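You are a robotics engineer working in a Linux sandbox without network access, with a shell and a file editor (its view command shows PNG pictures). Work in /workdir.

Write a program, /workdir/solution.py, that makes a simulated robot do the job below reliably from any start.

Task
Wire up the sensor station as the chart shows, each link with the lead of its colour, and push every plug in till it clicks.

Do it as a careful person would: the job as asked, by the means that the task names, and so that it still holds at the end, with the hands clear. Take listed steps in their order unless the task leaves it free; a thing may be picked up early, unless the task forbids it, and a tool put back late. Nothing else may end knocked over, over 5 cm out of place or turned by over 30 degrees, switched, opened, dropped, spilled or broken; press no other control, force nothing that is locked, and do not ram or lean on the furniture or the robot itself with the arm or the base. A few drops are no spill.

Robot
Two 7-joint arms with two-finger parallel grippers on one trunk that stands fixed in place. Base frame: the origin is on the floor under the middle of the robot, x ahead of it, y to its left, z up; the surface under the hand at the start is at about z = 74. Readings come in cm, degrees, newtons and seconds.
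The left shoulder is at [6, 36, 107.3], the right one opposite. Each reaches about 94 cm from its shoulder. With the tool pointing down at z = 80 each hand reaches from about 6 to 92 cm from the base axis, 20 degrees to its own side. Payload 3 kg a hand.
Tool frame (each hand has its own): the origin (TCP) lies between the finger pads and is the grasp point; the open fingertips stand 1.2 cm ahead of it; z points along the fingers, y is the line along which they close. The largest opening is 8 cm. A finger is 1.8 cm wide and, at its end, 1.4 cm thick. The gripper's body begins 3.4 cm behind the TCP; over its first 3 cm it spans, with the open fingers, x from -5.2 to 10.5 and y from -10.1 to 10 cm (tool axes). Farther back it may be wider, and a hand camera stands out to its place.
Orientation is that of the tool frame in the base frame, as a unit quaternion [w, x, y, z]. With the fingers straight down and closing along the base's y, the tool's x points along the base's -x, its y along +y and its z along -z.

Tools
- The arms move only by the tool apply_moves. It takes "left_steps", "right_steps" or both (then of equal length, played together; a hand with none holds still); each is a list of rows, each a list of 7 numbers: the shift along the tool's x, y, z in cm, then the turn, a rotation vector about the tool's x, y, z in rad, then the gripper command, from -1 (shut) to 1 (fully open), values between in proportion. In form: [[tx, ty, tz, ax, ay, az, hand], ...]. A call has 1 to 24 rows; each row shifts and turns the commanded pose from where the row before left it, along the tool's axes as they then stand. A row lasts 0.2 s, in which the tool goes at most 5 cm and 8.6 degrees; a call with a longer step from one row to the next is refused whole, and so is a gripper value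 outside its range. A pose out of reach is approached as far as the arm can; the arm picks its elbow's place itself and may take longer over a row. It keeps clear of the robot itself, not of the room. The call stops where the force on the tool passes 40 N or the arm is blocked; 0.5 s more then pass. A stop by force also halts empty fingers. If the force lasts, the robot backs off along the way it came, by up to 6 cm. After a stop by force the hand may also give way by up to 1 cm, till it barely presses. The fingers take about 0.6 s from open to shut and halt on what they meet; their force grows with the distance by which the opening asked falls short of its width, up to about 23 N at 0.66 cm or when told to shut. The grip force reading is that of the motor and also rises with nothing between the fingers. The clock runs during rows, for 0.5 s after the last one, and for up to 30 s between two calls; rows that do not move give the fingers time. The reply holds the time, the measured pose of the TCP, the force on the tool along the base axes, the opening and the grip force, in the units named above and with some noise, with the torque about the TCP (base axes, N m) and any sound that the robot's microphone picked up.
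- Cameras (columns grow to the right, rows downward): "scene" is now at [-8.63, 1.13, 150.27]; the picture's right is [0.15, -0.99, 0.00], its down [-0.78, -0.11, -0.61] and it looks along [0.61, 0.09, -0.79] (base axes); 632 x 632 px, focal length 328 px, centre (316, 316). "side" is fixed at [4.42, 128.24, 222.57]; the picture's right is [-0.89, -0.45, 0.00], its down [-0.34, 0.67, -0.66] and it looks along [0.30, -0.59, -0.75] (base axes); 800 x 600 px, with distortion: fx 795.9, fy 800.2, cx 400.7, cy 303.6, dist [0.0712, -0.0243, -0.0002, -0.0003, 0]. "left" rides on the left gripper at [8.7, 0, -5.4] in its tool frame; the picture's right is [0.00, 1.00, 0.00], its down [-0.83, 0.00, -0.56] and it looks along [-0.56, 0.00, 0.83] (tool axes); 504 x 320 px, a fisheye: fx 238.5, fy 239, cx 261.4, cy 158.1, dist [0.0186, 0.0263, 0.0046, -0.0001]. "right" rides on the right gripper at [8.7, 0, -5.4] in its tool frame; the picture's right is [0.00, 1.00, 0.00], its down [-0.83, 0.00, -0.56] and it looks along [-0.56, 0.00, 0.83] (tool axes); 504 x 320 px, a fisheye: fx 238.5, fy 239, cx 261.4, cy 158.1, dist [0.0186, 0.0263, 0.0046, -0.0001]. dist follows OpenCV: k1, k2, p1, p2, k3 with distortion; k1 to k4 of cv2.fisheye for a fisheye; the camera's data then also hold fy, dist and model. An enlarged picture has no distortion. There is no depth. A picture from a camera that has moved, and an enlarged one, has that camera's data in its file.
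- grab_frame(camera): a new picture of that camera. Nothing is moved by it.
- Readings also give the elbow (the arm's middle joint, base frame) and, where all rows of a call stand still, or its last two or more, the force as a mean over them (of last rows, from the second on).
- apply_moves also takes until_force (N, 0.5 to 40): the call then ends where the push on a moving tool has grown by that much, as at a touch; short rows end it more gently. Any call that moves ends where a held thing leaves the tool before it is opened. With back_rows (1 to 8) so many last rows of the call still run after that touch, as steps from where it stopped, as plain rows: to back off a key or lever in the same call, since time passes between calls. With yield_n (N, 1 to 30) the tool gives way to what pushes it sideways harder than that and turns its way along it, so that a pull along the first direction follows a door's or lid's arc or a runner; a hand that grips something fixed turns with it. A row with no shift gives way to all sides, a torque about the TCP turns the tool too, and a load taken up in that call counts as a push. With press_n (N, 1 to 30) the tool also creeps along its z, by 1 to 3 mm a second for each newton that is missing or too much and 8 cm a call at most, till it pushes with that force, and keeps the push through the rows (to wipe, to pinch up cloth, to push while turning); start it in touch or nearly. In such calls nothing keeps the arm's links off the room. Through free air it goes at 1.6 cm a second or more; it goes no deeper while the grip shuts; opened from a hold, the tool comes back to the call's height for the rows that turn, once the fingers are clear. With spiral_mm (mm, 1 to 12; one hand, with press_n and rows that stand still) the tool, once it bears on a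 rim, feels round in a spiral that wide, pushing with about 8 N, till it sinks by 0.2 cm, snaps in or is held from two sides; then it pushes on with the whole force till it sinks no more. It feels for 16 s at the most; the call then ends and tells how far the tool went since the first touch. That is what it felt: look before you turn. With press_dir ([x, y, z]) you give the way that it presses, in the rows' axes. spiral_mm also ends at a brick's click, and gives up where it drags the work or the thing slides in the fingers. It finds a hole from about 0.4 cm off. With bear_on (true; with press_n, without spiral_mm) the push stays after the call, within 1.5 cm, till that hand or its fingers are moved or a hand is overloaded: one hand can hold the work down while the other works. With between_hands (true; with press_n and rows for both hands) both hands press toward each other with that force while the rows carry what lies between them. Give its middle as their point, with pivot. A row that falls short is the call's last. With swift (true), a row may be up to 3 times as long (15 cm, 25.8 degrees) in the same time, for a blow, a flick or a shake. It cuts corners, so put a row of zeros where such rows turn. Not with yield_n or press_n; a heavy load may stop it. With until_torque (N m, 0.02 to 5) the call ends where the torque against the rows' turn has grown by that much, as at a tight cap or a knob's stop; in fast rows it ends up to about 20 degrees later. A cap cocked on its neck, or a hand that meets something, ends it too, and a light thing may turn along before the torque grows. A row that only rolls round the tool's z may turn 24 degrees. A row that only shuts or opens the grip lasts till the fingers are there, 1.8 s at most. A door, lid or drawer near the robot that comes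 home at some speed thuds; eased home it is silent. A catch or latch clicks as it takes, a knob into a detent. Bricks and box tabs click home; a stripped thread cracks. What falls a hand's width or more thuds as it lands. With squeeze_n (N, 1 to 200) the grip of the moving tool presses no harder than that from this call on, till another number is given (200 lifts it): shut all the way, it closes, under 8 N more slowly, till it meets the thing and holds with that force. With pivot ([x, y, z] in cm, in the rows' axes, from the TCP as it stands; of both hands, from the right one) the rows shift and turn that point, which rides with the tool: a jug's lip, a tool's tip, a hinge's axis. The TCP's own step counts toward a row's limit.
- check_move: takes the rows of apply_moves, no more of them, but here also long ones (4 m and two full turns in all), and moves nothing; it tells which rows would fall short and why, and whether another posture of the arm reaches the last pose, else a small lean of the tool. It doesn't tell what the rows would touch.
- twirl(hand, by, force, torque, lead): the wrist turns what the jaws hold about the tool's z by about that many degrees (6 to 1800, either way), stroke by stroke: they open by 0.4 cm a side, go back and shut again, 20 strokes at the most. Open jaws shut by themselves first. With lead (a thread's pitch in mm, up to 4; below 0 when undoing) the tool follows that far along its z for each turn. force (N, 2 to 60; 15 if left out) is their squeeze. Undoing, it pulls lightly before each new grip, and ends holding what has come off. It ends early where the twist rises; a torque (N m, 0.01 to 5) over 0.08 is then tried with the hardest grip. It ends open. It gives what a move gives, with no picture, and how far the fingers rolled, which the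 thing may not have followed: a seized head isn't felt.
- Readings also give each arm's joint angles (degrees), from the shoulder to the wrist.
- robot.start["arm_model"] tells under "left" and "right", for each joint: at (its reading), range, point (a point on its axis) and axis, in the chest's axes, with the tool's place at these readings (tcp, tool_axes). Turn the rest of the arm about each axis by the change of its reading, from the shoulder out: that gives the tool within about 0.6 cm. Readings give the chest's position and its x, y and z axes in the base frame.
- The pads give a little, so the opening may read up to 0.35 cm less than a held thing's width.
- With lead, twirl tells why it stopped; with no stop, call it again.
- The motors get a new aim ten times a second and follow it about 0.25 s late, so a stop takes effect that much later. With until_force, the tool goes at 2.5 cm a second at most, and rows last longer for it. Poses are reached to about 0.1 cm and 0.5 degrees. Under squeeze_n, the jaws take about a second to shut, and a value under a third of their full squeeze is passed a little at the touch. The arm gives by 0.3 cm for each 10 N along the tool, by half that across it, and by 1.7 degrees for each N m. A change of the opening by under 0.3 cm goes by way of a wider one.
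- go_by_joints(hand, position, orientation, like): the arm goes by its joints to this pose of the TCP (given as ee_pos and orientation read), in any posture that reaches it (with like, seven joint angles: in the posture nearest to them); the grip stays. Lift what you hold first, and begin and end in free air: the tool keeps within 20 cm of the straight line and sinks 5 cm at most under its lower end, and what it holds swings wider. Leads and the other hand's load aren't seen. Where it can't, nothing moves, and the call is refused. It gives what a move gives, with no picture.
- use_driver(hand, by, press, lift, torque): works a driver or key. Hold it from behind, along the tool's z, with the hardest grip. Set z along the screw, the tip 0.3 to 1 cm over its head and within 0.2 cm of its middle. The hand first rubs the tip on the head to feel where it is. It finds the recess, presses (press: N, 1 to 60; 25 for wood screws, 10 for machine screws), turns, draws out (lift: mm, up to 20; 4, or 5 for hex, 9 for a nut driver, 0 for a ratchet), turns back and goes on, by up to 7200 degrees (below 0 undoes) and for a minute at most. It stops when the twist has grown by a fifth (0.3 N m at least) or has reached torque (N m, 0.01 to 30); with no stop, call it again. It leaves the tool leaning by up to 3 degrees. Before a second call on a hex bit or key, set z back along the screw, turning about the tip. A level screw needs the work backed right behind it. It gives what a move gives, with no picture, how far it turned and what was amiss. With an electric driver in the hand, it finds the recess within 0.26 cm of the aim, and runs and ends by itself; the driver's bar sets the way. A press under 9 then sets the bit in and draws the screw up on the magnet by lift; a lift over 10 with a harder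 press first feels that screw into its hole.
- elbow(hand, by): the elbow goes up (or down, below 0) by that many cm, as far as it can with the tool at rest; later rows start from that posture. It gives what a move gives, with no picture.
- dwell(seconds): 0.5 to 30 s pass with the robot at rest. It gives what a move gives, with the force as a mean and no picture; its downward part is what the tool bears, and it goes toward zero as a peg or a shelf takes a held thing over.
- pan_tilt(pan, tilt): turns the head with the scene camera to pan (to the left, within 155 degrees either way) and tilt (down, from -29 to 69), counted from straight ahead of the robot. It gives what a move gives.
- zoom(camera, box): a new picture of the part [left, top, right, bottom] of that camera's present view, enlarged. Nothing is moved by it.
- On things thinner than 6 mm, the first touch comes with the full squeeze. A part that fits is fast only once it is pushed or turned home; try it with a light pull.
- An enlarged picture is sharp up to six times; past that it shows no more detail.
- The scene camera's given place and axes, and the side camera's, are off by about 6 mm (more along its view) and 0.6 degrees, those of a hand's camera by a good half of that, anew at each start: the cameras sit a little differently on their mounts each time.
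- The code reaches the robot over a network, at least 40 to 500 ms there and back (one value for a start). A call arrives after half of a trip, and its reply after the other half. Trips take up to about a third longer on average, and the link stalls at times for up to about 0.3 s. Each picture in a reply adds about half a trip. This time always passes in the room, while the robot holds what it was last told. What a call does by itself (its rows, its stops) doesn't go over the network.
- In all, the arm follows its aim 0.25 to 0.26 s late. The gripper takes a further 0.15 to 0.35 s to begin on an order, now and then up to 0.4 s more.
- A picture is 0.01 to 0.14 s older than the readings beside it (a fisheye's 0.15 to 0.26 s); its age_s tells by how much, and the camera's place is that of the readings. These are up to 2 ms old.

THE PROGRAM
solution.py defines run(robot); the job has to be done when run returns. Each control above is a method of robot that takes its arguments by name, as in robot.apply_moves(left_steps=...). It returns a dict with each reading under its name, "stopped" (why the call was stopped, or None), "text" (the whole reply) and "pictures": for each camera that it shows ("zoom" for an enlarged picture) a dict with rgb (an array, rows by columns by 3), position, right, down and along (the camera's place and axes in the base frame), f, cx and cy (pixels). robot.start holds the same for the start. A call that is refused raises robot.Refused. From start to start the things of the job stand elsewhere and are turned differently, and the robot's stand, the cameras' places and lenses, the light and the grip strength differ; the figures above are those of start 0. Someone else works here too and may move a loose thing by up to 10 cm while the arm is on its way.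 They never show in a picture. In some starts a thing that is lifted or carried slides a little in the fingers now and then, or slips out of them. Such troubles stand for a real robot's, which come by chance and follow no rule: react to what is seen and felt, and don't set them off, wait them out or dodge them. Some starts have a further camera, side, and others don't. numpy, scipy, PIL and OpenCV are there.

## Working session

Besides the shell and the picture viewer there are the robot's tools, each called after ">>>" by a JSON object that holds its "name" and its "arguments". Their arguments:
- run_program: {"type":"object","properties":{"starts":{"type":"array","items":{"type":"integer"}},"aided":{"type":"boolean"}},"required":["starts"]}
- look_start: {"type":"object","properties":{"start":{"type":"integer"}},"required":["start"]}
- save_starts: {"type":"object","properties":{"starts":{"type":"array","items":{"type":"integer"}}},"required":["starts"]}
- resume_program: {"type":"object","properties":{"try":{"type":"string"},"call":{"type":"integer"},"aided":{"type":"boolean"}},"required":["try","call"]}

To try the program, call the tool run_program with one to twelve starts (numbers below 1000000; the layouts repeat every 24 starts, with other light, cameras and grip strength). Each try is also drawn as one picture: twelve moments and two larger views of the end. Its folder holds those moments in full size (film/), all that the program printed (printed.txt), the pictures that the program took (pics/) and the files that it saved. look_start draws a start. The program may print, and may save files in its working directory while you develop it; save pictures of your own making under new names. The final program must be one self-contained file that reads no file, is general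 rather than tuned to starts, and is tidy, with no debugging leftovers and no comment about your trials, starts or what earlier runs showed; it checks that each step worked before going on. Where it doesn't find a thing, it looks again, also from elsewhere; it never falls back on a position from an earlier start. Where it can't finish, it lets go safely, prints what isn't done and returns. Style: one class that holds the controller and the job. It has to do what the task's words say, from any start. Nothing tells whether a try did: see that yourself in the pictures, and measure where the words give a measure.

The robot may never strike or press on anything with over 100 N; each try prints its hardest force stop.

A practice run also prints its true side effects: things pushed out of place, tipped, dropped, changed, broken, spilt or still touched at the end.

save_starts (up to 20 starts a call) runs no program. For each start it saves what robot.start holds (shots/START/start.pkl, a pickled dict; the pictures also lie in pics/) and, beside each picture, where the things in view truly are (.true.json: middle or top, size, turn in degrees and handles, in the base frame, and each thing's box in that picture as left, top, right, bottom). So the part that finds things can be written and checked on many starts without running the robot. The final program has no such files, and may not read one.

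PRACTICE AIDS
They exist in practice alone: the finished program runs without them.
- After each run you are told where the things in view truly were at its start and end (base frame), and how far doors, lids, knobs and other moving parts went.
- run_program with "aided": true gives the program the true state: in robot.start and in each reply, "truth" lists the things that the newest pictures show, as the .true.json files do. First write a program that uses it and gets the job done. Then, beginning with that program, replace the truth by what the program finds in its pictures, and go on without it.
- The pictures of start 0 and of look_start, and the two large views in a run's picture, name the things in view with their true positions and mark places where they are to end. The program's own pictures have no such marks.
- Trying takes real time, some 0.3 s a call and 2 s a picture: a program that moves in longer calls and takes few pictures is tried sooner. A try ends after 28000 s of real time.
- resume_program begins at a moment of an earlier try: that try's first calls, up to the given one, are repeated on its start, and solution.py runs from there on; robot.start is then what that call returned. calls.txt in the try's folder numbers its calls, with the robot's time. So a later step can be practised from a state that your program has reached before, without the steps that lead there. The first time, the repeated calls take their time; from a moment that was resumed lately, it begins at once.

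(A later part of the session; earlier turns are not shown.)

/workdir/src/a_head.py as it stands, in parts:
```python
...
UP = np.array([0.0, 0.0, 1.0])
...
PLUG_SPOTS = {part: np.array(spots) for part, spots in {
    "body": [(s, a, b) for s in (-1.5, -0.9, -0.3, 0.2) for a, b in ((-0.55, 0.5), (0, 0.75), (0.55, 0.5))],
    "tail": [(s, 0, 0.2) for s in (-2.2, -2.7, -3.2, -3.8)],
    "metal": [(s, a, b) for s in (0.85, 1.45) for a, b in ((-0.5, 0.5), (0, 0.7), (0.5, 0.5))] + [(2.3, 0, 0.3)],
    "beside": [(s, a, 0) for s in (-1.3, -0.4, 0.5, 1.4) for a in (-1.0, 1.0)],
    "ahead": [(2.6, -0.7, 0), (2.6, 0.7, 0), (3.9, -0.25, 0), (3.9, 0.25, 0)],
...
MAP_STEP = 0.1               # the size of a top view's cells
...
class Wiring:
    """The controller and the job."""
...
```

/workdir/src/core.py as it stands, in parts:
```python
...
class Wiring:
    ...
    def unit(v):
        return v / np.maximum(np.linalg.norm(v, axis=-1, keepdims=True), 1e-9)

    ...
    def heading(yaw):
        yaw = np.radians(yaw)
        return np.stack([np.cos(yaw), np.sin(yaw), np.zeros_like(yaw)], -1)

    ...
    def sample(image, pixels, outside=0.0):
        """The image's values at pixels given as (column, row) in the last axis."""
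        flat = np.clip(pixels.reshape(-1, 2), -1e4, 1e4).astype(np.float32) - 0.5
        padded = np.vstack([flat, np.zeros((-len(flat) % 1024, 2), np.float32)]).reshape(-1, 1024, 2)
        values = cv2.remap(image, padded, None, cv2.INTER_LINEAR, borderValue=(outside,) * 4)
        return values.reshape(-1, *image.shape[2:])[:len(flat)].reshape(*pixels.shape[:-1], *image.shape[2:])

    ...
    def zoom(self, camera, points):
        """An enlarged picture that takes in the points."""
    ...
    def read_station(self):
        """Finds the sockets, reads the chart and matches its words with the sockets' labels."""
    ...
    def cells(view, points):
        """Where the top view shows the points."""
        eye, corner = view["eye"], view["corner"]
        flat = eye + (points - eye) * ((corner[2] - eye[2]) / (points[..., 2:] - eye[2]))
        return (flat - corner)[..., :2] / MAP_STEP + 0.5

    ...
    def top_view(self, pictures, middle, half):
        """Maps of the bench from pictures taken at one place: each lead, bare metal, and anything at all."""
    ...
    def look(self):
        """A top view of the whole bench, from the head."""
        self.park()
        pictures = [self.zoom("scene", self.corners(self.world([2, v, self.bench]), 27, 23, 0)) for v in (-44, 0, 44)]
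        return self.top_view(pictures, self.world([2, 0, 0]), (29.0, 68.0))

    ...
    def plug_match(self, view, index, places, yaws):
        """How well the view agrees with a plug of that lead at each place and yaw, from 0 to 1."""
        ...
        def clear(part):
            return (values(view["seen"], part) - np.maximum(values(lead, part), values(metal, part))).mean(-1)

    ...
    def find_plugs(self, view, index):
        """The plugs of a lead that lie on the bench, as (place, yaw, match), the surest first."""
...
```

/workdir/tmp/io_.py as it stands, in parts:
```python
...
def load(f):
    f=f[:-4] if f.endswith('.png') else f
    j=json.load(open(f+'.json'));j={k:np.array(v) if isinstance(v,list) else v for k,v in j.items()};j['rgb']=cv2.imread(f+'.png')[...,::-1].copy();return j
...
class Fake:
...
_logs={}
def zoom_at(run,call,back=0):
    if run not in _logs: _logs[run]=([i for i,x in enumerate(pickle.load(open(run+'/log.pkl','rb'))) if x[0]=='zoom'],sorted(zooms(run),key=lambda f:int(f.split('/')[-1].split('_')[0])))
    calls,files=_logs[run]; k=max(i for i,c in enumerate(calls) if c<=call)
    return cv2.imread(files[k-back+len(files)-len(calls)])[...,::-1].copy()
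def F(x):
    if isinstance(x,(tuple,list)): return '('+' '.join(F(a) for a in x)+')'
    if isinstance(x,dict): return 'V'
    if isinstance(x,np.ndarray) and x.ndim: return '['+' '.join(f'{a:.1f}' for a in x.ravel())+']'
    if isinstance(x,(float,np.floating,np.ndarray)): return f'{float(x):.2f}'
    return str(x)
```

```bash
cd /workdir && cat src/d_station.py; ls runs | grep -E '^03[01]' | tr '\n' ' '; ls runs/033_start7222/pics | head -12; cat runs/033_start7222/pics/265_zoom.json
```

```text
    # ------------------------------------------------------- station and chart

    def set_sockets(self, sockets):
        """Keeps the sockets, ordered from right to left, and the station frame that they give."""
        self.sockets = sockets
        self.origin = sockets.mean(0) * [1, 1, 0]
        self.facing = -np.degrees(np.arctan(np.polyfit(sockets[:, 1], sockets[:, 0], 1)[0]))
        self.inward, self.across = self.heading(self.facing), self.heading(self.facing + 90.0)
        self.frame = np.stack([self.inward, self.across, UP], -1)
        first, last = self.local(sockets[[0, -1]])[:, 1]
        level = sockets[:, 2].mean()
        self.bench = bench = level - SOCKET_RISE
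        self.solids = np.array([
            [[0.0, first - 3.3, bench], [6.4, last + 3.3, level + 4.0]],     # modules
            [[2.6, first - 1.7, bench], [5.8, last + 1.7, level + 8.5]],     # what stands on them
            [[6.1, first - 4.5, bench], [10.6, last + 4.5, level + 2.2]],    # rail
            [[10.5, first - 4.2, bench], [14.0, last + 4.2, bench + 1.0]],   # its feet
            [[14.3, first + 0.3, bench], [37.0, last - 0.3, level + 4.3]],   # the chart's plinth
            [[15.5, first + 1.0, bench], [37.0, last - 1.0, level + 31.0]],  # chart
        ])

    def local(self, points):
        return (points - self.origin) @ self.frame

    def world(self, points):
        return np.asarray(points, float) @ self.frame.T + self.origin

    @staticmethod
    def ring_match(colours, step):
        """How much each place of a front view looks like a socket: a dark hole in an even ring."""
        grey = np.nan_to_num(colours).mean(-1)
        half = int(RING_R / step) + 1
        radius = np.hypot(*np.mgrid[-half:half + 1, -half:half + 1]) * step
        weight = np.clip((0.9 * RING_R - radius) / step + 0.5, 0, 1)
        weight /= weight.sum()
        shape = np.clip((radius - HOLE_R) / max(step, 0.1) + 0.5, 0, 1)
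        shape -= np.sum(shape * weight)
        shape /= np.sqrt(np.sum(shape ** 2 * weight))
        mean = cv2.filter2D(grey, -1, weight)
        spread = np.maximum(cv2.filter2D(grey ** 2, -1, weight) - mean ** 2, 0)
        return cv2.filter2D(grey, -1, shape * weight) / np.sqrt(spread + 30.0)

    @staticmethod
    def peaks(image, least, apart):
        """Rows and columns of the image's peaks, the highest first."""
        top = cv2.dilate(image, np.ones((apart, apart), np.uint8))
        found = np.argwhere((image >= top) & (image > least))
        return found[np.argsort(-image[tuple(found.T)])]

    def socket_row(self, pictures):
        """The longest level row of sockets in the scene camera's pictures."""
        eye, step = pictures[0]["position"], 0.08
        grid = self.plane(np.array([70.0, 75.0, 94.0]), -np.array([0, 1.0, 0]), -UP, (135.0, 36.0), step)
        colours = self.colours_at(pictures, grid)
        match = np.max([self.ring_match(colours, step * scale) for scale in (0.85, 1.0, 1.18)], 0)
        found = self.peaks(match, 0.72, 31)[:60]
        rays = grid[tuple(found.T)] - eye
        points = eye + rays * ((BENCH_Z + SOCKET_RISE - eye[2]) / rays[:, 2:])
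        best, best_score = points[:0], 0.0
        for i, j in zip(*np.triu_indices(len(points), 1)):
            line = self.unit(points[j] - points[i])
            near = np.flatnonzero(np.abs(np.cross(points - points[i], line)[:, 2]) < 0.35)
            near = near[np.argsort(points[near, 1])]
            for run in np.split(near, np.flatnonzero(np.diff(points[near, 1]) > 12.0) + 1):
                score = np.sum(match[tuple(found[run].T)] - 0.6)
                if abs(line[1]) > 0.85 and score > best_score:
                    best, best_score = points[run], score
        return best

    def sightings(self, picture, sockets, search):
        """Where the picture shows the sockets, all about equally far off, as (picture, number, pixel)."""
        step, half = 0.05, search + RING_R + 1.0
        offsets = self.plane(half * (self.across + UP), -self.across, -UP, (2 * half, 2 * half), step)
        matches = [self.ring_match(self.colours_at([picture], socket + offsets), step) for socket in sockets]
        votes = sum(cv2.dilate(np.maximum(match - 0.6, 0), np.ones((33, 33), np.uint8)) for match in matches)
        votes[np.linalg.norm(offsets, axis=-1) > search] = 0
        near = np.linalg.norm(offsets - offsets[votes >= votes.max()].mean(0), axis=-1) < 1.8
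        found = []
        for number, (socket, match) in enumerate(zip(sockets, matches)):
            weight = np.maximum(match[near] - (match[near].max() - 0.1), 0)
            if match[near].max() > 0.8:
                found.append((picture, number, self.project(picture, socket + np.average(offsets[near], 0, weight))))
        return found

    @staticmethod
    def word_image(colours):
        """The print on a plain patch, cut out and scaled to one size, for comparing words."""
        grey = np.nan_to_num(colours).mean(-1).astype(np.float32)
        ink = np.abs(grey - np.median(np.r_[grey[0], grey[-1], grey[:, 0], grey[:, -1]]))
        ink = np.clip(ink / max(np.percentile(ink, 97), 1.0), 0, 1)
        rows = np.flatnonzero((ink > 0.5).mean(1) > 0.08)
        rows = max(np.split(rows, np.flatnonzero(np.diff(rows) > 1) + 1), key=len)
        if len(rows) < 3:
            return np.zeros((24, 120), np.float32)
        ink = ink[rows[0]:rows[-1] + 1]
        columns = np.flatnonzero((ink > 0.5).any(0))
        word = cv2.resize(ink[:, columns[0]:columns[-1] + 1], (120, 24), interpolation=cv2.INTER_AREA)
        word = cv2.GaussianBlur(word, (0, 0), 1.2)
        word -= word.mean()
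        return word / max(np.linalg.norm(word), 1e-6)

    def chart_links(self, picture):
        """The chart's links: the words in the two boxes and the colour of the line between them."""
        rgb = picture["rgb"].astype(np.float32)
        darkest = cv2.GaussianBlur(rgb.min(-1), (0, 0), 0.6)
        paper = cv2.morphologyEx(darkest, cv2.MORPH_CLOSE, np.ones((21, 21), np.uint8))
        bright = (darkest > 0.8 * paper).astype(np.uint8)
        boxes = []
        contours, nesting = cv2.findContours(bright, cv2.RETR_CCOMP, cv2.CHAIN_APPROX_NONE)
        for contour, (_, _, child, parent) in zip(contours, nesting[0]):
            area = cv2.contourArea(contour)
            if parent >= 0 or child < 0 or not 0.002 < area / bright.size < 0.05:
                continue
            quad = cv2.approxPolyDP(contour, 0.03 * cv2.arcLength(contour, True), True)[:, 0]
            if len(quad) != 4 or abs(cv2.contourArea(quad) / area - 1) > 0.15:
                continue
            quad = quad[np.argsort(quad[:, 0])]
            quad = np.vstack([side[np.argsort(side[:, 1])] for side in (quad[:2], quad[2:])]).astype(np.float32)
            flat = cv2.getPerspectiveTransform(quad, np.float32([[0, 0], [0, 100], [240, 0], [240, 100]]))
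            word = self.word_image(cv2.warpPerspective(rgb, flat, (240, 100))[12:-12, 7:-7])
            boxes.append((quad[:2].mean(0), quad[2:].mean(0), word))
        links = []
        for _, start, first_word in sorted(boxes, key=lambda box: box[1][1]):
            for end, _, second_word in boxes:
                if end[0] - start[0] < 20:
                    continue
                line = start + np.linspace(0.1, 0.9, 40)[:, None] * (end - start) + 0.5
                band = line[:, None] + np.arange(-3, 4)[:, None] * [0, 1]
                shade = self.sample(darkest / np.maximum(paper, 1), band)
                if np.mean(shade.min(1) < 0.88) > 0.95:
                    colour = np.median(self.sample(rgb, band[:, shade.mean(0).argmin()]), 0)
                    links.append({"words": (first_word, second_word), "colour": colour})
        return links

    def read_station(self):
        """Finds the sockets, reads the chart and matches its words with the sockets' labels."""
        self.park()
        for attempt, head in enumerate(((5.0, 42.0), (15.0, 36.0), (-5.0, 48.0))):
            self.turn_head(*head)
            sockets = self.socket_row([self.zoom("scene", self.corners([70, y, 78], 6, 22, 1))
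                                       for y in (-28, 10, 48)])
            if len(sockets) < 2:
                continue
            self.set_sockets(sockets)
            margin = 2.0 + 5.0 * attempt
            chart = [[u, v * (self.solids[4, 1, 1] + margin), z] for v in (-1, 1)
                     for u, z in ((14, BENCH_Z + 8 - margin), (36, BENCH_Z + 34 + margin))]
            links = self.chart_links(self.zoom("scene", self.world(chart)))
            if not links or 2 * len(links) != len(sockets):
                continue
            pictures = [self.zoom("scene", part[:, None] + self.corners([0, 0, 0], 1, 4, 3))
                        for part in np.array_split(sockets, 2)]
            labels = [self.word_image(self.colours_at(pictures, self.plane(
                socket + 2.55 * self.across + 3.3 * UP, -self.across, -UP, (5.1, 2.0), 0.025))) for socket in sockets]
            words = [word for link in links for word in link["words"]]
            alike = np.array([[np.sum(word * label) for label in labels] for word in words])
            rows, chosen = linear_sum_assignment(-alike)
            if alike[rows, chosen].min() > 0.45:
                self.links = [{"sockets": [int(s) for s in pair], "colour": link["colour"]}
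                              for link, pair in zip(links, chosen.reshape(-1, 2))]
                return pictures
        raise RuntimeError("the chart and the sockets' labels could not be read")

    def adjust(self, found, sockets, socket_doubt, camera_doubt):
        """The camera's error and the sockets' places that best explain the sightings."""
        def misfit(x):
            places = sockets + x[6:].reshape(-1, 3)
            parts = [(self.project(self.corrected(picture, x[:6]), places[index]) - pixel) / (0.002 * picture["f"])
                     for picture, index, pixel in found]
            shifts = (places - sockets) / socket_doubt
            return np.concatenate(parts + [x[:6] / camera_doubt, shifts.mean(0), 3.0 * np.diff(shifts, axis=0).ravel()])

        x = least_squares(misfit, np.zeros(6 + sockets.size), loss="soft_l1", x_scale="jac").x
        return x[:6], sockets + x[6:].reshape(-1, 3)

    def survey(self, scene_pictures):
        """Measures the sockets with the hands' cameras, and with them each camera's error and the fingertips."""
        sockets = self.sockets.copy()
        views = ((0, 15, 30, 40), (0, 22, 21, 28), (-30, 15, 23, 42), (30, 15, 23, 42), (0, 0, 23, 54),
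                 (-15, 20, 26, 35), (15, 20, 26, 35), (0, 10, 27, 48))
        for hand, part in zip(("right", "left"), np.array_split(np.arange(len(sockets)), 2)):
            found, rough = [], self.sockets[part]
            for count, (yaw, *view) in enumerate(views, 1):
                self.move(hand, self.aim(hand, sockets[part].mean(0), self.facing + yaw, *view), rest=2)
                picture = self.zoom(hand, sockets[part][:, None] + self.corners([0, 0, 0], 1, 5 if count < 3 else 3, 2))
                found += self.sightings(picture, sockets[part], 4.5)
                self.tips[hand] = self.black_tips(hand)
                error, sockets[part] = self.adjust(found, rough, 3.0, [0.3, 0.3, 0.5, 0.006, 0.006, 0.006])
                fewest = np.bincount([number for _, number, _ in found], minlength=len(part)).min()
                if count >= 5 and fewest >= 4:
                    break
            if fewest < 2:
                raise RuntimeError(f"the {hand} hand's camera does not find the sockets")
            self.mount_error[hand] = error
            self.park()
        found = [sighting for picture in scene_pictures for sighting in self.sightings(picture, self.sockets, 1.0)]
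        self.mount_error["scene"], _ = self.adjust(found, sockets, 0.01, [0.6, 0.6, 1.0, 0.01, 0.01, 0.01])
        self.set_sockets(sockets)

030_start192 030_start193 030_start195 030_start197 030_start198 030_start199 030_start201 030_start202 030_start205 030_start207 030_start210 030_start213 031_start218 031_start220 031_start224 031_start227 031_start228 031_start230 031_start232 031_start233 031_start235 031_start236 031_start238 031_start239 000_left.json
000_left.png
000_right.json
000_right.png
000_scene.json
000_scene.png
000_side.json
000_side.png
005_scene.json
005_scene.png
006_zoom.json
006_zoom.png
{"position": [68.37, 45.47, 85.56], "right": [-0.9066, 0.422, -0.0011], "down": [0.2652, 0.5717, 0.7765], "along": [0.3283, 0.7036, -0.6302], "f": 448.5, "cx": 291.9, "cy": 378.4, "age_s": 0.218}
```

```bash
cd /workdir && cat > tmp/ur.py <<'E'
"""offline controller for a try without logs"""
import sys; sys.path[:0]=['src','tmp']
from io_ import *; from core import *
def pics_of(run): return sorted(glob.glob(f'{run}/pics/*zoom.json'),key=lambda f:int(f.split('/')[-1].split('_')[0]))
def offline(run):
    fs=pics_of(run); s=int(run.split('start')[-1]); w=Wiring(Fake(s)); it=iter(f for f in fs if json.load(open(f))['position'][2]>140)
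    w.park=lambda:None; w.turn_head=lambda *a:None
    w.zoom=lambda c,p:dict(load(next(it)[:-5]),**{'free side':-UP})
    w.read_station(); w.look(); return w
def close(w,f,half=5.5):
    p=load(f); a=p['along']
    h,wd=p['rgb'].shape[:2]; ray=p['along']+p['right']*(wd/2-p['cx'])/p['f']+p['down']*(h/2-p['cy'])/p['f']
    mid=p['position']+ray*(w.bench+.75-p['position'][2])/ray[2]
    p['free side']=-UP
    return w.top_view([p],mid,(1.5*half,)*2),mid
E
python3 - <<'E'
import sys; sys.path[:0]=['src','tmp']
from ur import *
run='runs/033_start7222'; w=offline(run)
print([(l['sockets'],l['colour'],l['tint']) for l in w.links],w.bench_tint)
gi=[i for i,l in enumerate(w.links) if 6 in l['sockets']][0]
ims=[]
for n in(233,265,268,272):
    v,mid=close(w,f'{run}/pics/{n}_zoom'); P=w.find_plugs(v,gi); print(n,F(P))
    for pl,yaw,m in P:
        for flip in(0,180):
            d=np.arange(-2,2.01,.1); c=pl+d[:,None]*w.heading(yaw); mm=w.plug_match(v,gi,c,0*d+yaw+flip); k=mm.argmax()
            axis=w.heading(yaw+flip); side=w.unit(np.cross(axis,v['eye']-c[k])); fr=np.stack([axis,side,np.cross(side,axis)])
            val=lambda im,part:w.sample(im,w.cells(v,c[k]+PLUG_SPOTS[part]@fr))
            print('  ',flip,round(d[k],1),round(mm[k],3),{p:(round(float(val(v['leads'][gi],p).mean()),2),round(float(val(v['metal'],p).mean()),2)) for p in PLUG_SPOTS})
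    ims.append(cv2.resize(np.vstack([v['leads'][gi],v['metal']])*255,None,fx=2,fy=2))
cv2.imwrite('tmp/a.png',np.hstack(ims))
E
```

```text
[([7, 4], array([212.01, 124.36,  62.61], dtype=float32), array([ 0.25, -0.32], dtype=float32)), ([6, 5], array([157.04, 155.68, 164.39], dtype=float32), array([-0.25,  0.36], dtype=float32)), ([1, 2], array([125.3 ,  85.72, 166.24], dtype=float32), array([0.09, 0.92], dtype=float32)), ([0, 3], array([ 71.24, 145.98,  92.34], dtype=float32), array([-0.92, -0.12], dtype=float32))] [ 0.26 -0.3 ]
233 (([78.2 57.9 74.8] 24.24 1.00))
   0 0.1 0.999 {'body': (1.0, 1.0), 'tail': (1.0, 1.0), 'metal': (0.99, 1.0), 'beside': (0.0, 0.01), 'ahead': (0.0, 0.0), 'behind': (0.0, 0.0)}
   180 -0.3 0.915 {'body': (0.98, 1.0), 'tail': (0.76, 0.76), 'metal': (1.0, 1.0), 'beside': (0.01, 0.02), 'ahead': (0.19, 0.2), 'behind': (0.03, 0.03)}
265 (([72.4 55.1 74.8] -118.89 0.94))
   0 0.0 0.937 {'body': (0.98, 0.99), 'tail': (0.73, 0.75), 'metal': (1.0, 1.0), 'beside': (0.04, 0.04), 'ahead': (0.01, 0.01), 'behind': (0.01, 0.01)}
   180 -0.6 0.901 {'body': (0.98, 1.0), 'tail': (0.57, 0.61), 'metal': (0.92, 0.98), 'beside': (0.06, 0.06), 'ahead': (0.0, 0.0), 'behind': (0.01, 0.01)}
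268 (([72.7 55.1 74.8] 66.54 0.97))
   0 0.0 0.967 {'body': (0.99, 0.99), 'tail': (1.0, 1.0), 'metal': (0.86, 0.98), 'beside': (0.08, 0.09), 'ahead': (0.01, 0.02), 'behind': (0.0, 0.0)}
   180 -0.3 0.802 {'body': (0.9, 0.96), 'tail': (0.44, 0.47), 'metal': (0.96, 0.97), 'beside': (0.07, 0.07), 'ahead': (0.2, 0.23), 'behind': (0.04, 0.06)}
272 (([72.3 55.1 74.8] -118.90 0.94))
   0 0.0 0.938 {'body': (0.98, 1.0), 'tail': (0.75, 0.75), 'metal': (0.99, 1.0), 'beside': (0.05, 0.05), 'ahead': (0.0, 0.0), 'behind': (0.03, 0.04)}
   180 -0.7 0.896 {'body': (1.0, 1.0), 'tail': (0.55, 0.55), 'metal': (0.88, 0.93), 'beside': (0.03, 0.04), 'ahead': (0.0, 0.0), 'behind': (0.0, 0.0)}[ WARN:0@2.727] global loadsave.cpp:1063 imwrite_ Unsupported depth image for selected encoder is fallbacked to CV_8U.
```

View /workdir/tmp/a.png

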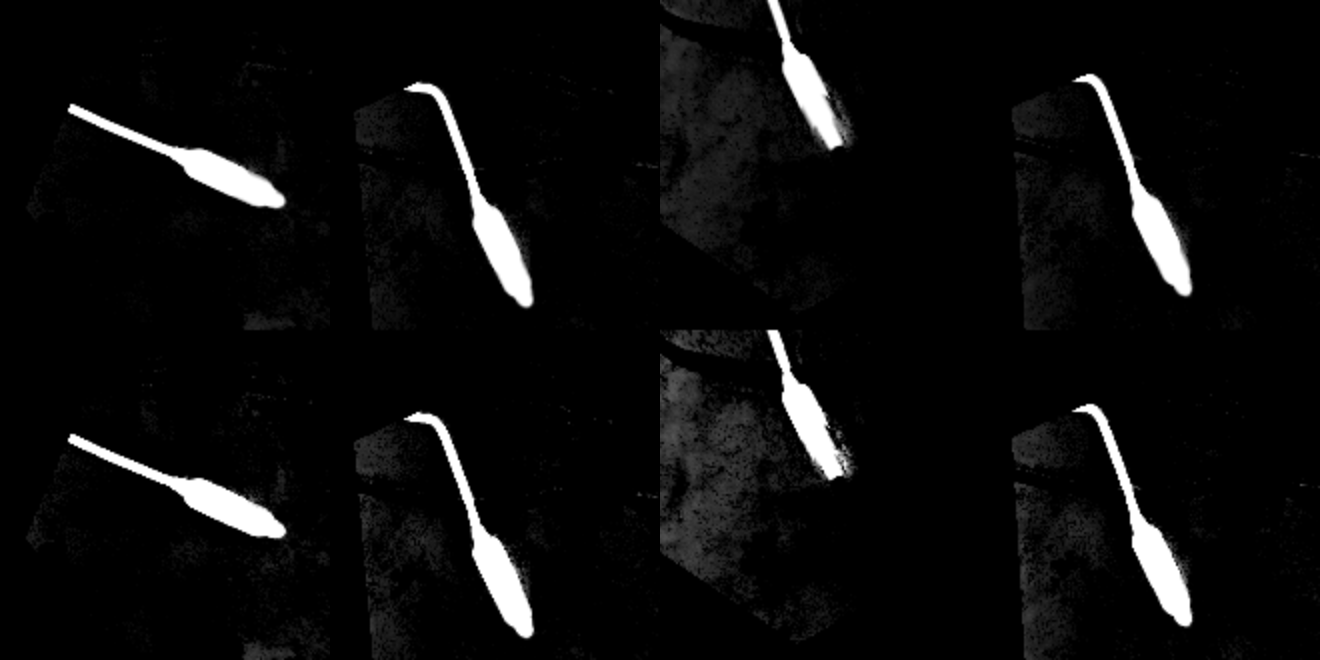

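```bash
cd /workdir && python3 - <<'E'
import sys; sys.path[:0]=['src','tmp']
from ur import *
import glob
for run in sorted(glob.glob('runs/03[23]_*')):
    fs=pics_of(run); P=np.array([json.load(open(f))['position'] for f in fs])
    seq=''.join('L' if p[2]>140 else 'h' if p[2]<82 else 'c' if p[2]<90 else 'o' for p in P).replace('LLL','|')
    print(run[-4:],seq[seq.index('|',3):][:150])
E
python3 tmp/useq.py 7221 R 10 0 45 2
```

```text
5040 |ch|ch|ch|ch|c|ch|ch|c|ch|ch|
5041 |c|ch|ch|ch|ch|c|ch|ch|ch|ch|
5042 |c|ch|ch|c|ch|ch|c|ch|ch|ch|h|ch|
5043 |c|c|ch|ch|c|ch|ch|c|c|ch|cch|ch|ch|
5044 |c|ch|c|ch|ch|ch|c|ch|ch|c|ch|ch|
5045 |c|c|c|c|c|c|c|ch|h|h|c|c|ch|ch|ch|ch|ch|ch|h|h|ch|
5046 |c|ch|h|ch|c|ch|c|h|ch|h|ch|ch|ch|ch|
5047 |ch|ch|c|c|ch|ch|c|ch|c|c|h|ch|ch|ch|
5048 |ch|ch|c|ch|ch|c|c|ch|ch|ch|ch|
5049 |ch|ch|c|ch|ch|ch|ch|c|ch|ch|
5050 |c|ch|ch|ch|ch|c|ch|ch|ch|ch|
5051 |c|ch|ch|c|c|ch|ch|c|chh|ch|c|ch|ch|
7212 |c|c|ch|hh|ch|ch|ch|ch|h|h|c|ch|ch|ch|
7213 |c|ch|ch|c|ch|h|ch|c|ch|ch|c|c|c|ch|ch|
7214 |c|ch|ch|c|c|c|c|c|ch|ch|c|ch|ch|ch|ch|
7215 |c|c|c|ch|h|ch|c|ch|ch|c|ch|ch|ch|ch|
7216 |c|c|ch|ch|c|ch|ch|c|ch|h|ch|c|ch|ch|
7217 |ch|ch|c|ch|ch|c|c|c|ch|ch|c|c|ch|ch|
7218 |c|ch|h|ch|c|c|ch|h|cch|c|c|c|ch|ch|c|ch|ch|
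7219 |c|c|ch|ch|c|ch|ch|c|ch|ch|c|c|ch|ch|
7220 |c|c|c|c|c|ch|ch|ch|h|h|ch|ch|chh|ch|ch|
7221 |c|chhh|ch|ccchhh|hh|c|h|c|ch|ch|c|c|ch|h|c|ch|h|ch|hhh|ch|c|c|c|c|c|c|c|c|c|c|ccch|h|h|hhh|c|ch|cchhh|hh|chhh|
7222 |c|c|c|ch|c|h|c|ch|ccchhh|hh|ch|ch|c|c|ch|ch|h|h|h|h|h|ch|h|h|h|h|h|h|hhh|h|ch|oooc|c|c|c|c|c|c|c|ch|hh|h|h|h|h|c|h|h|h|h|h|h|h|h|h|h|h|h|hhh|h
7223 |c|c|ch|ch|ch|ch|c|ch|ch|c|ch|h|ch|
40 looks
```

View /workdir/tmp/a.png

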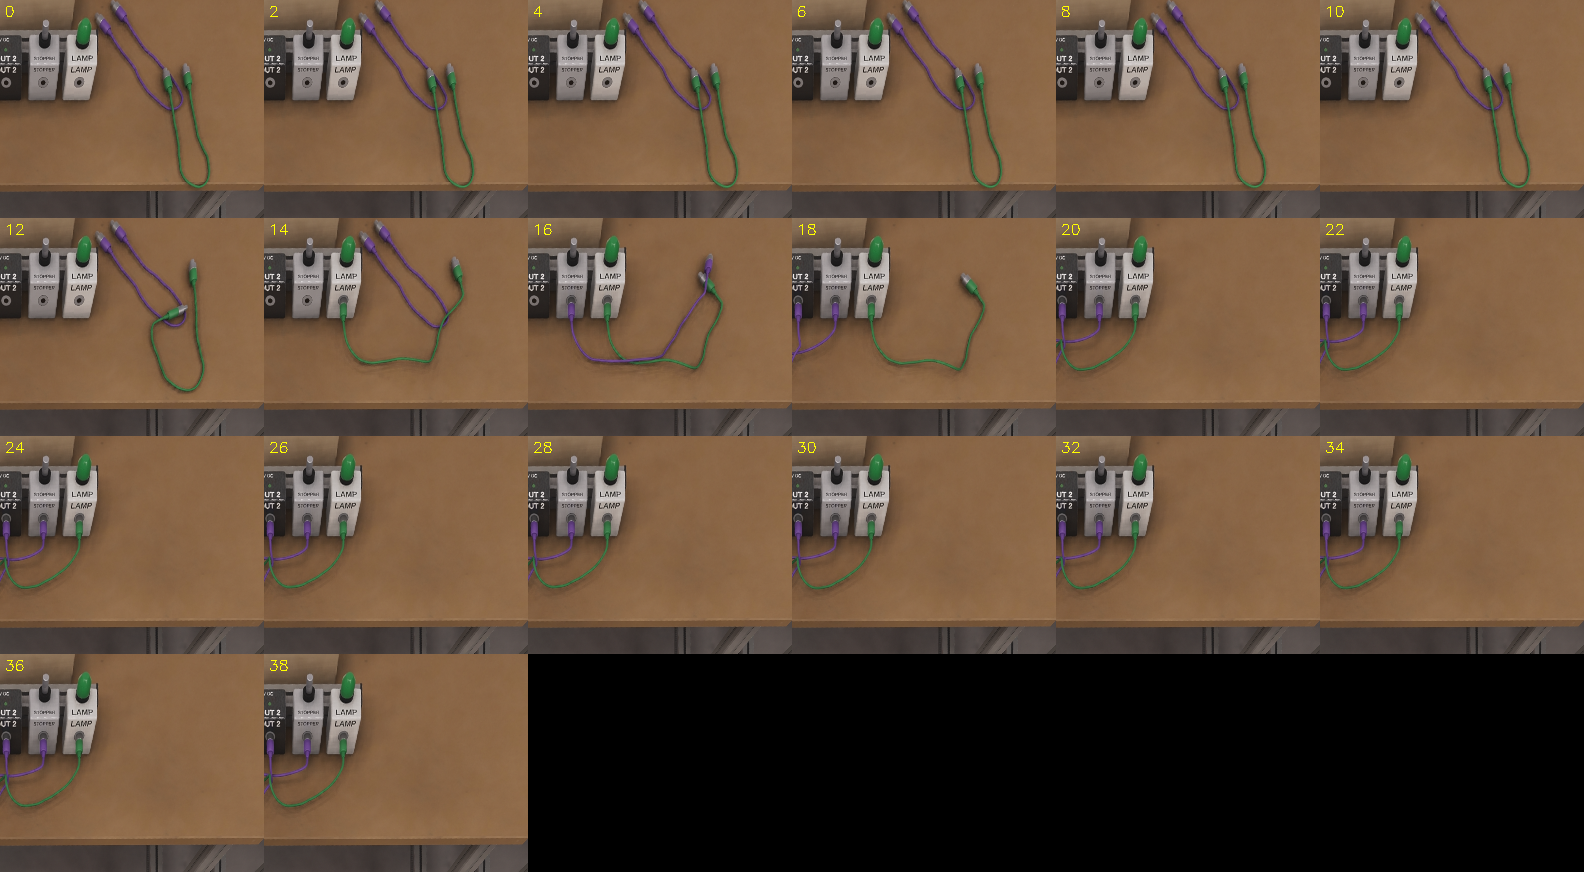

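```bash
cd /workdir && python3 - <<'E'
import sys; sys.path[:0]=['src','tmp']
from ur import *
run='runs/033_start7221'
fs=pics_of(run); P=np.array([json.load(open(f))['position'] for f in fs]); k0=[i for i,p in enumerate(P) if p[2]>140][6]
ims=[]
sel=[(f,p) for f,p in list(zip(fs,P))[k0:] if p[2]<90 and p[1]>5]
print(len(sel))
for f,p in sel[:12]+sel[-36:]:
    im=cv2.imread(f[:-5]+'.png'); im=cv2.resize(im,(165,165),interpolation=cv2.INTER_AREA); cv2.putText(im,f.split('/')[-1][:-10],(4,14),0,.5,(0,255,255),1); ims.append(im)
cv2.imwrite('tmp/a.png',np.vstack([np.hstack(ims[i:i+8]) for i in range(0,48,8)]))
E
```

```text
59
```

View /workdir/tmp/a.png

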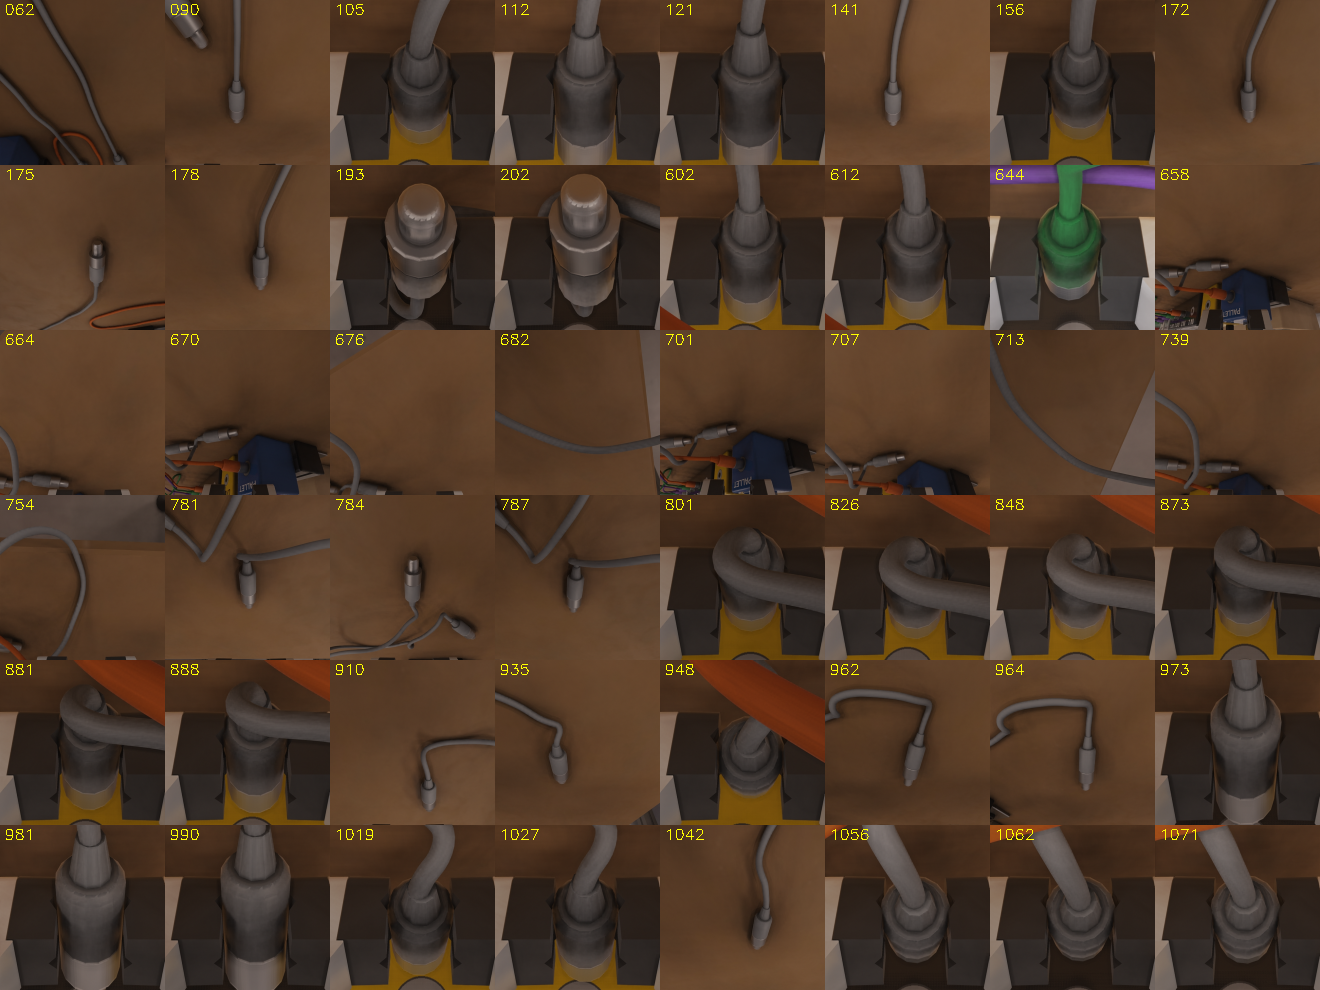

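```bash
cd /workdir && ls tmp/*.py | tr '\n' ' '; echo; for p in $(ls runs | cut -c1-3 | sort -u); do echo -n "$p:$(ls runs/${p}_*/view*.pkl 2>/dev/null | wc -l) "; done; echo; cat tmp/rv.py; nproc; python3 -c "
import pickle;d=pickle.load(open('runs/031_start218/view03.pkl','rb'));print(d.keys(),d['vars'].keys(),len(d['pictures']),d['half']);T=d['truth'];T=T['things'] if isinstance(T,dict) else T;print([t for t in T if 'plug' in t['name']][:2])"
```

```text
tmp/base.py tmp/d1.py tmp/d2.py tmp/d3.py tmp/e1.py tmp/e2.py tmp/e3.py tmp/ed.py tmp/fb.py tmp/fb2.py tmp/he.py tmp/hk.py tmp/hs.py tmp/hv.py tmp/io_.py tmp/job_exp1.py tmp/job_exp2.py tmp/job_film.py tmp/lay.py tmp/lay2.py tmp/lays.py tmp/mkres.py tmp/mont.py tmp/pr.py tmp/rs.py tmp/rv.py tmp/seq.py tmp/st.py tmp/t10.py tmp/t11.py tmp/t12.py tmp/t2.py tmp/t3.py tmp/t4.py tmp/t5.py tmp/t6.py tmp/t7.py tmp/t9.py tmp/tile.py tmp/tri.py tmp/ur.py tmp/useq.py tmp/v1.py tmp/x1.py 
003:0 004:0 005:0 006:0 007:0 008:0 009:0 010:0 011:0 012:89 013:62 014:234 015:0 016:0 017:0 018:242 019:351 020:0 021:8 022:42 023:23 024:395 025:337 026:325 027:0 028:48 029:32 030:298 031:306 032:0 033:0 
"""rv.py run view...: replays saved views"""
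import sys,time,os; sys.path[:0]=['src','tmp']
from io_ import *; import core
from core import *
from t5 import draw
def restore(run,n):
    d=pickle.load(open(f'{run}/view{n:02d}.pkl','rb')); w=Wiring(Fake(0)); vars(w).update(d['vars']); w.hand_points=Wiring(Fake(0)).hand_points
    k=len(d['pictures']); pics=[dict(p,rgb=zoom_at(run,d['call'],k-1-i)) for i,p in enumerate(d['pictures'])]
    return w,w.top_view(pics,d['middle'],d['half']),pics,d
def plan(w,v,drags=None):
    out=[]
    w.relay=lambda *a:out.append(('relay',a)); w.begin_anew=lambda *a:out.append(('anew',a)); w.plug_in=lambda *a:out.append(('plug',a))
    t=time.time(); w.step(v); return out,round(time.time()-t,1)
if __name__=='__main__':
  run=glob.glob(f'runs/{sys.argv[1]}*')[0]; ims=[]
  for n in map(int,sys.argv[2:]):
    w,v,pics,d=restore(run,n); P=[]; print('view',n,'call',d['call'],sorted(w.plugged))
    for i in range(4):
        if not w.open_sockets(i): continue
        pl=w.find_plugs(v,i); P+=pl
        for p in pl: print('  ',i,p[0][:2],f'{p[1]:.0f} m{p[2]:.2f}','marg',w.plug_margins(i,*p[:2]),'cover %.2f'%w.plug_cover(v,*p[:2]),'missed',w.missed(p[0]))
    if len(pics)>1: print('  ',F(plan(w,v)))
    im=draw(w,v,P,[])
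    if len(pics)==1: im=np.hstack([cv2.resize(im,(504,504)),pics[0]['rgb'][::-1,::-1,::-1]])
    ims.append(im)
  W=max(i.shape[1] for i in ims); im=np.vstack([np.pad(i,((0,4),(0,W-i.shape[1]),(0,0))) for i in ims]); s=min(1,1100/im.shape[0],1000/W)
  cv2.imwrite('tmp/a.png',cv2.resize(im,None,fx=s,fy=s,interpolation=cv2.INTER_AREA))
2
dict_keys(['pictures', 'call', 'middle', 'half', 'truth', 'vars']) dict_keys(['state', 'gap', 'sounds', 'mount_error', 'tips', 'shoulder', 'hand_points', 'bench', 'bench_felt', 'edges', 'bench_tint', 'sockets', 'links', 'plugged', 'doubtful', 'misses', 'relaid', 'parked', 'origin', 'facing', 'inward', 'across', 'frame', 'solids', 'lastblack', 'shots', 'nview', 'nhook']) 3 (29.0, 68.0)
[{'name': 'orange plug', 'centre': [73.6, 61.7, 74.7], 'size': [1.5, 1.5, 5.5], 'yaw': 56.0, 'tilt': 90, 'foot_top_z': [74.0, 75.5]}, {'name': 'orange plug', 'centre': [71.1, 58.0, 74.7], 'size': [1.5, 1.5, 5.5], 'yaw': 56.0, 'tilt': 90, 'foot_top_z': [74.0, 75.5]}]
```

```bash
cd /workdir && cat > tmp/mkds.py <<'E'
import sys,time; sys.path[:0]=['src','tmp']
from rv import *
import io_
out=[]; base=Wiring(Fake(0))
for run in sorted(sum([glob.glob(f'runs/{p}_*') for p in sys.argv[2:]],[])):
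    seen=set()
    for f in sorted(glob.glob(run+'/view*.pkl')):
        d=pickle.load(open(f,'rb')); T=d['truth']
        if not T or d['vars']['edges'] is None and False: continue
        T=T['things'] if isinstance(T,dict) else T
        k=len(d['pictures']); w=base; vars(w).update({a:b for a,b in d['vars'].items() if a!='hand_points'})
        try: pics=[dict(p,rgb=zoom_at(run,d['call'],k-1-i)) for i,p in enumerate(d['pictures'])]; v=w.top_view(pics,d['middle'],d['half'])
        except Exception as e: print(f,repr(e)[:60]); continue
        for t in T:
            if not t['name'].endswith('plug'): continue
            c=np.array(t['centre']); col=t['name'].split()[0]
            if c[2]>76.5 or c[2]<74: continue
            key=(k,col,tuple(np.round(c)))
            if k>1 and key in seen: continue
            if k==1 and np.linalg.norm((c-d['middle'])[:2])>3: continue
            seen.add(key)
            idx=[i for i,l in enumerate(w.links) if {'green':0,'purple':1,'grey':6,'orange':7}[col] in l['sockets']][0]
            x,y=np.round(w.cells(v,c)).astype(int); x0,y0=max(x-90,0),max(y-90,0); cr=lambda im:(im[y0:y+90,x0:x+90]*255).astype(np.uint8)
            if cr(v['seen']).size<100: continue
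            out.append(dict(f=f,k=k,col=col,t=t,lead=cr(v['leads'][idx]),metal=cr(v['metal']),seen=cr(v['seen']),eye=v['eye'],corner=v['corner']+np.array([x0,y0,0])*MAP_STEP))
    io_._logs.clear()
pickle.dump(out,open(sys.argv[1],'wb')); print(len(out))
E
(python3 tmp/mkds.py tmp/ds1.pkl 024 026 030 | tail -3) & (python3 tmp/mkds.py tmp/ds2.pkl 025 028 029 031 | tail -3); wait
```

```text
910
1133
```

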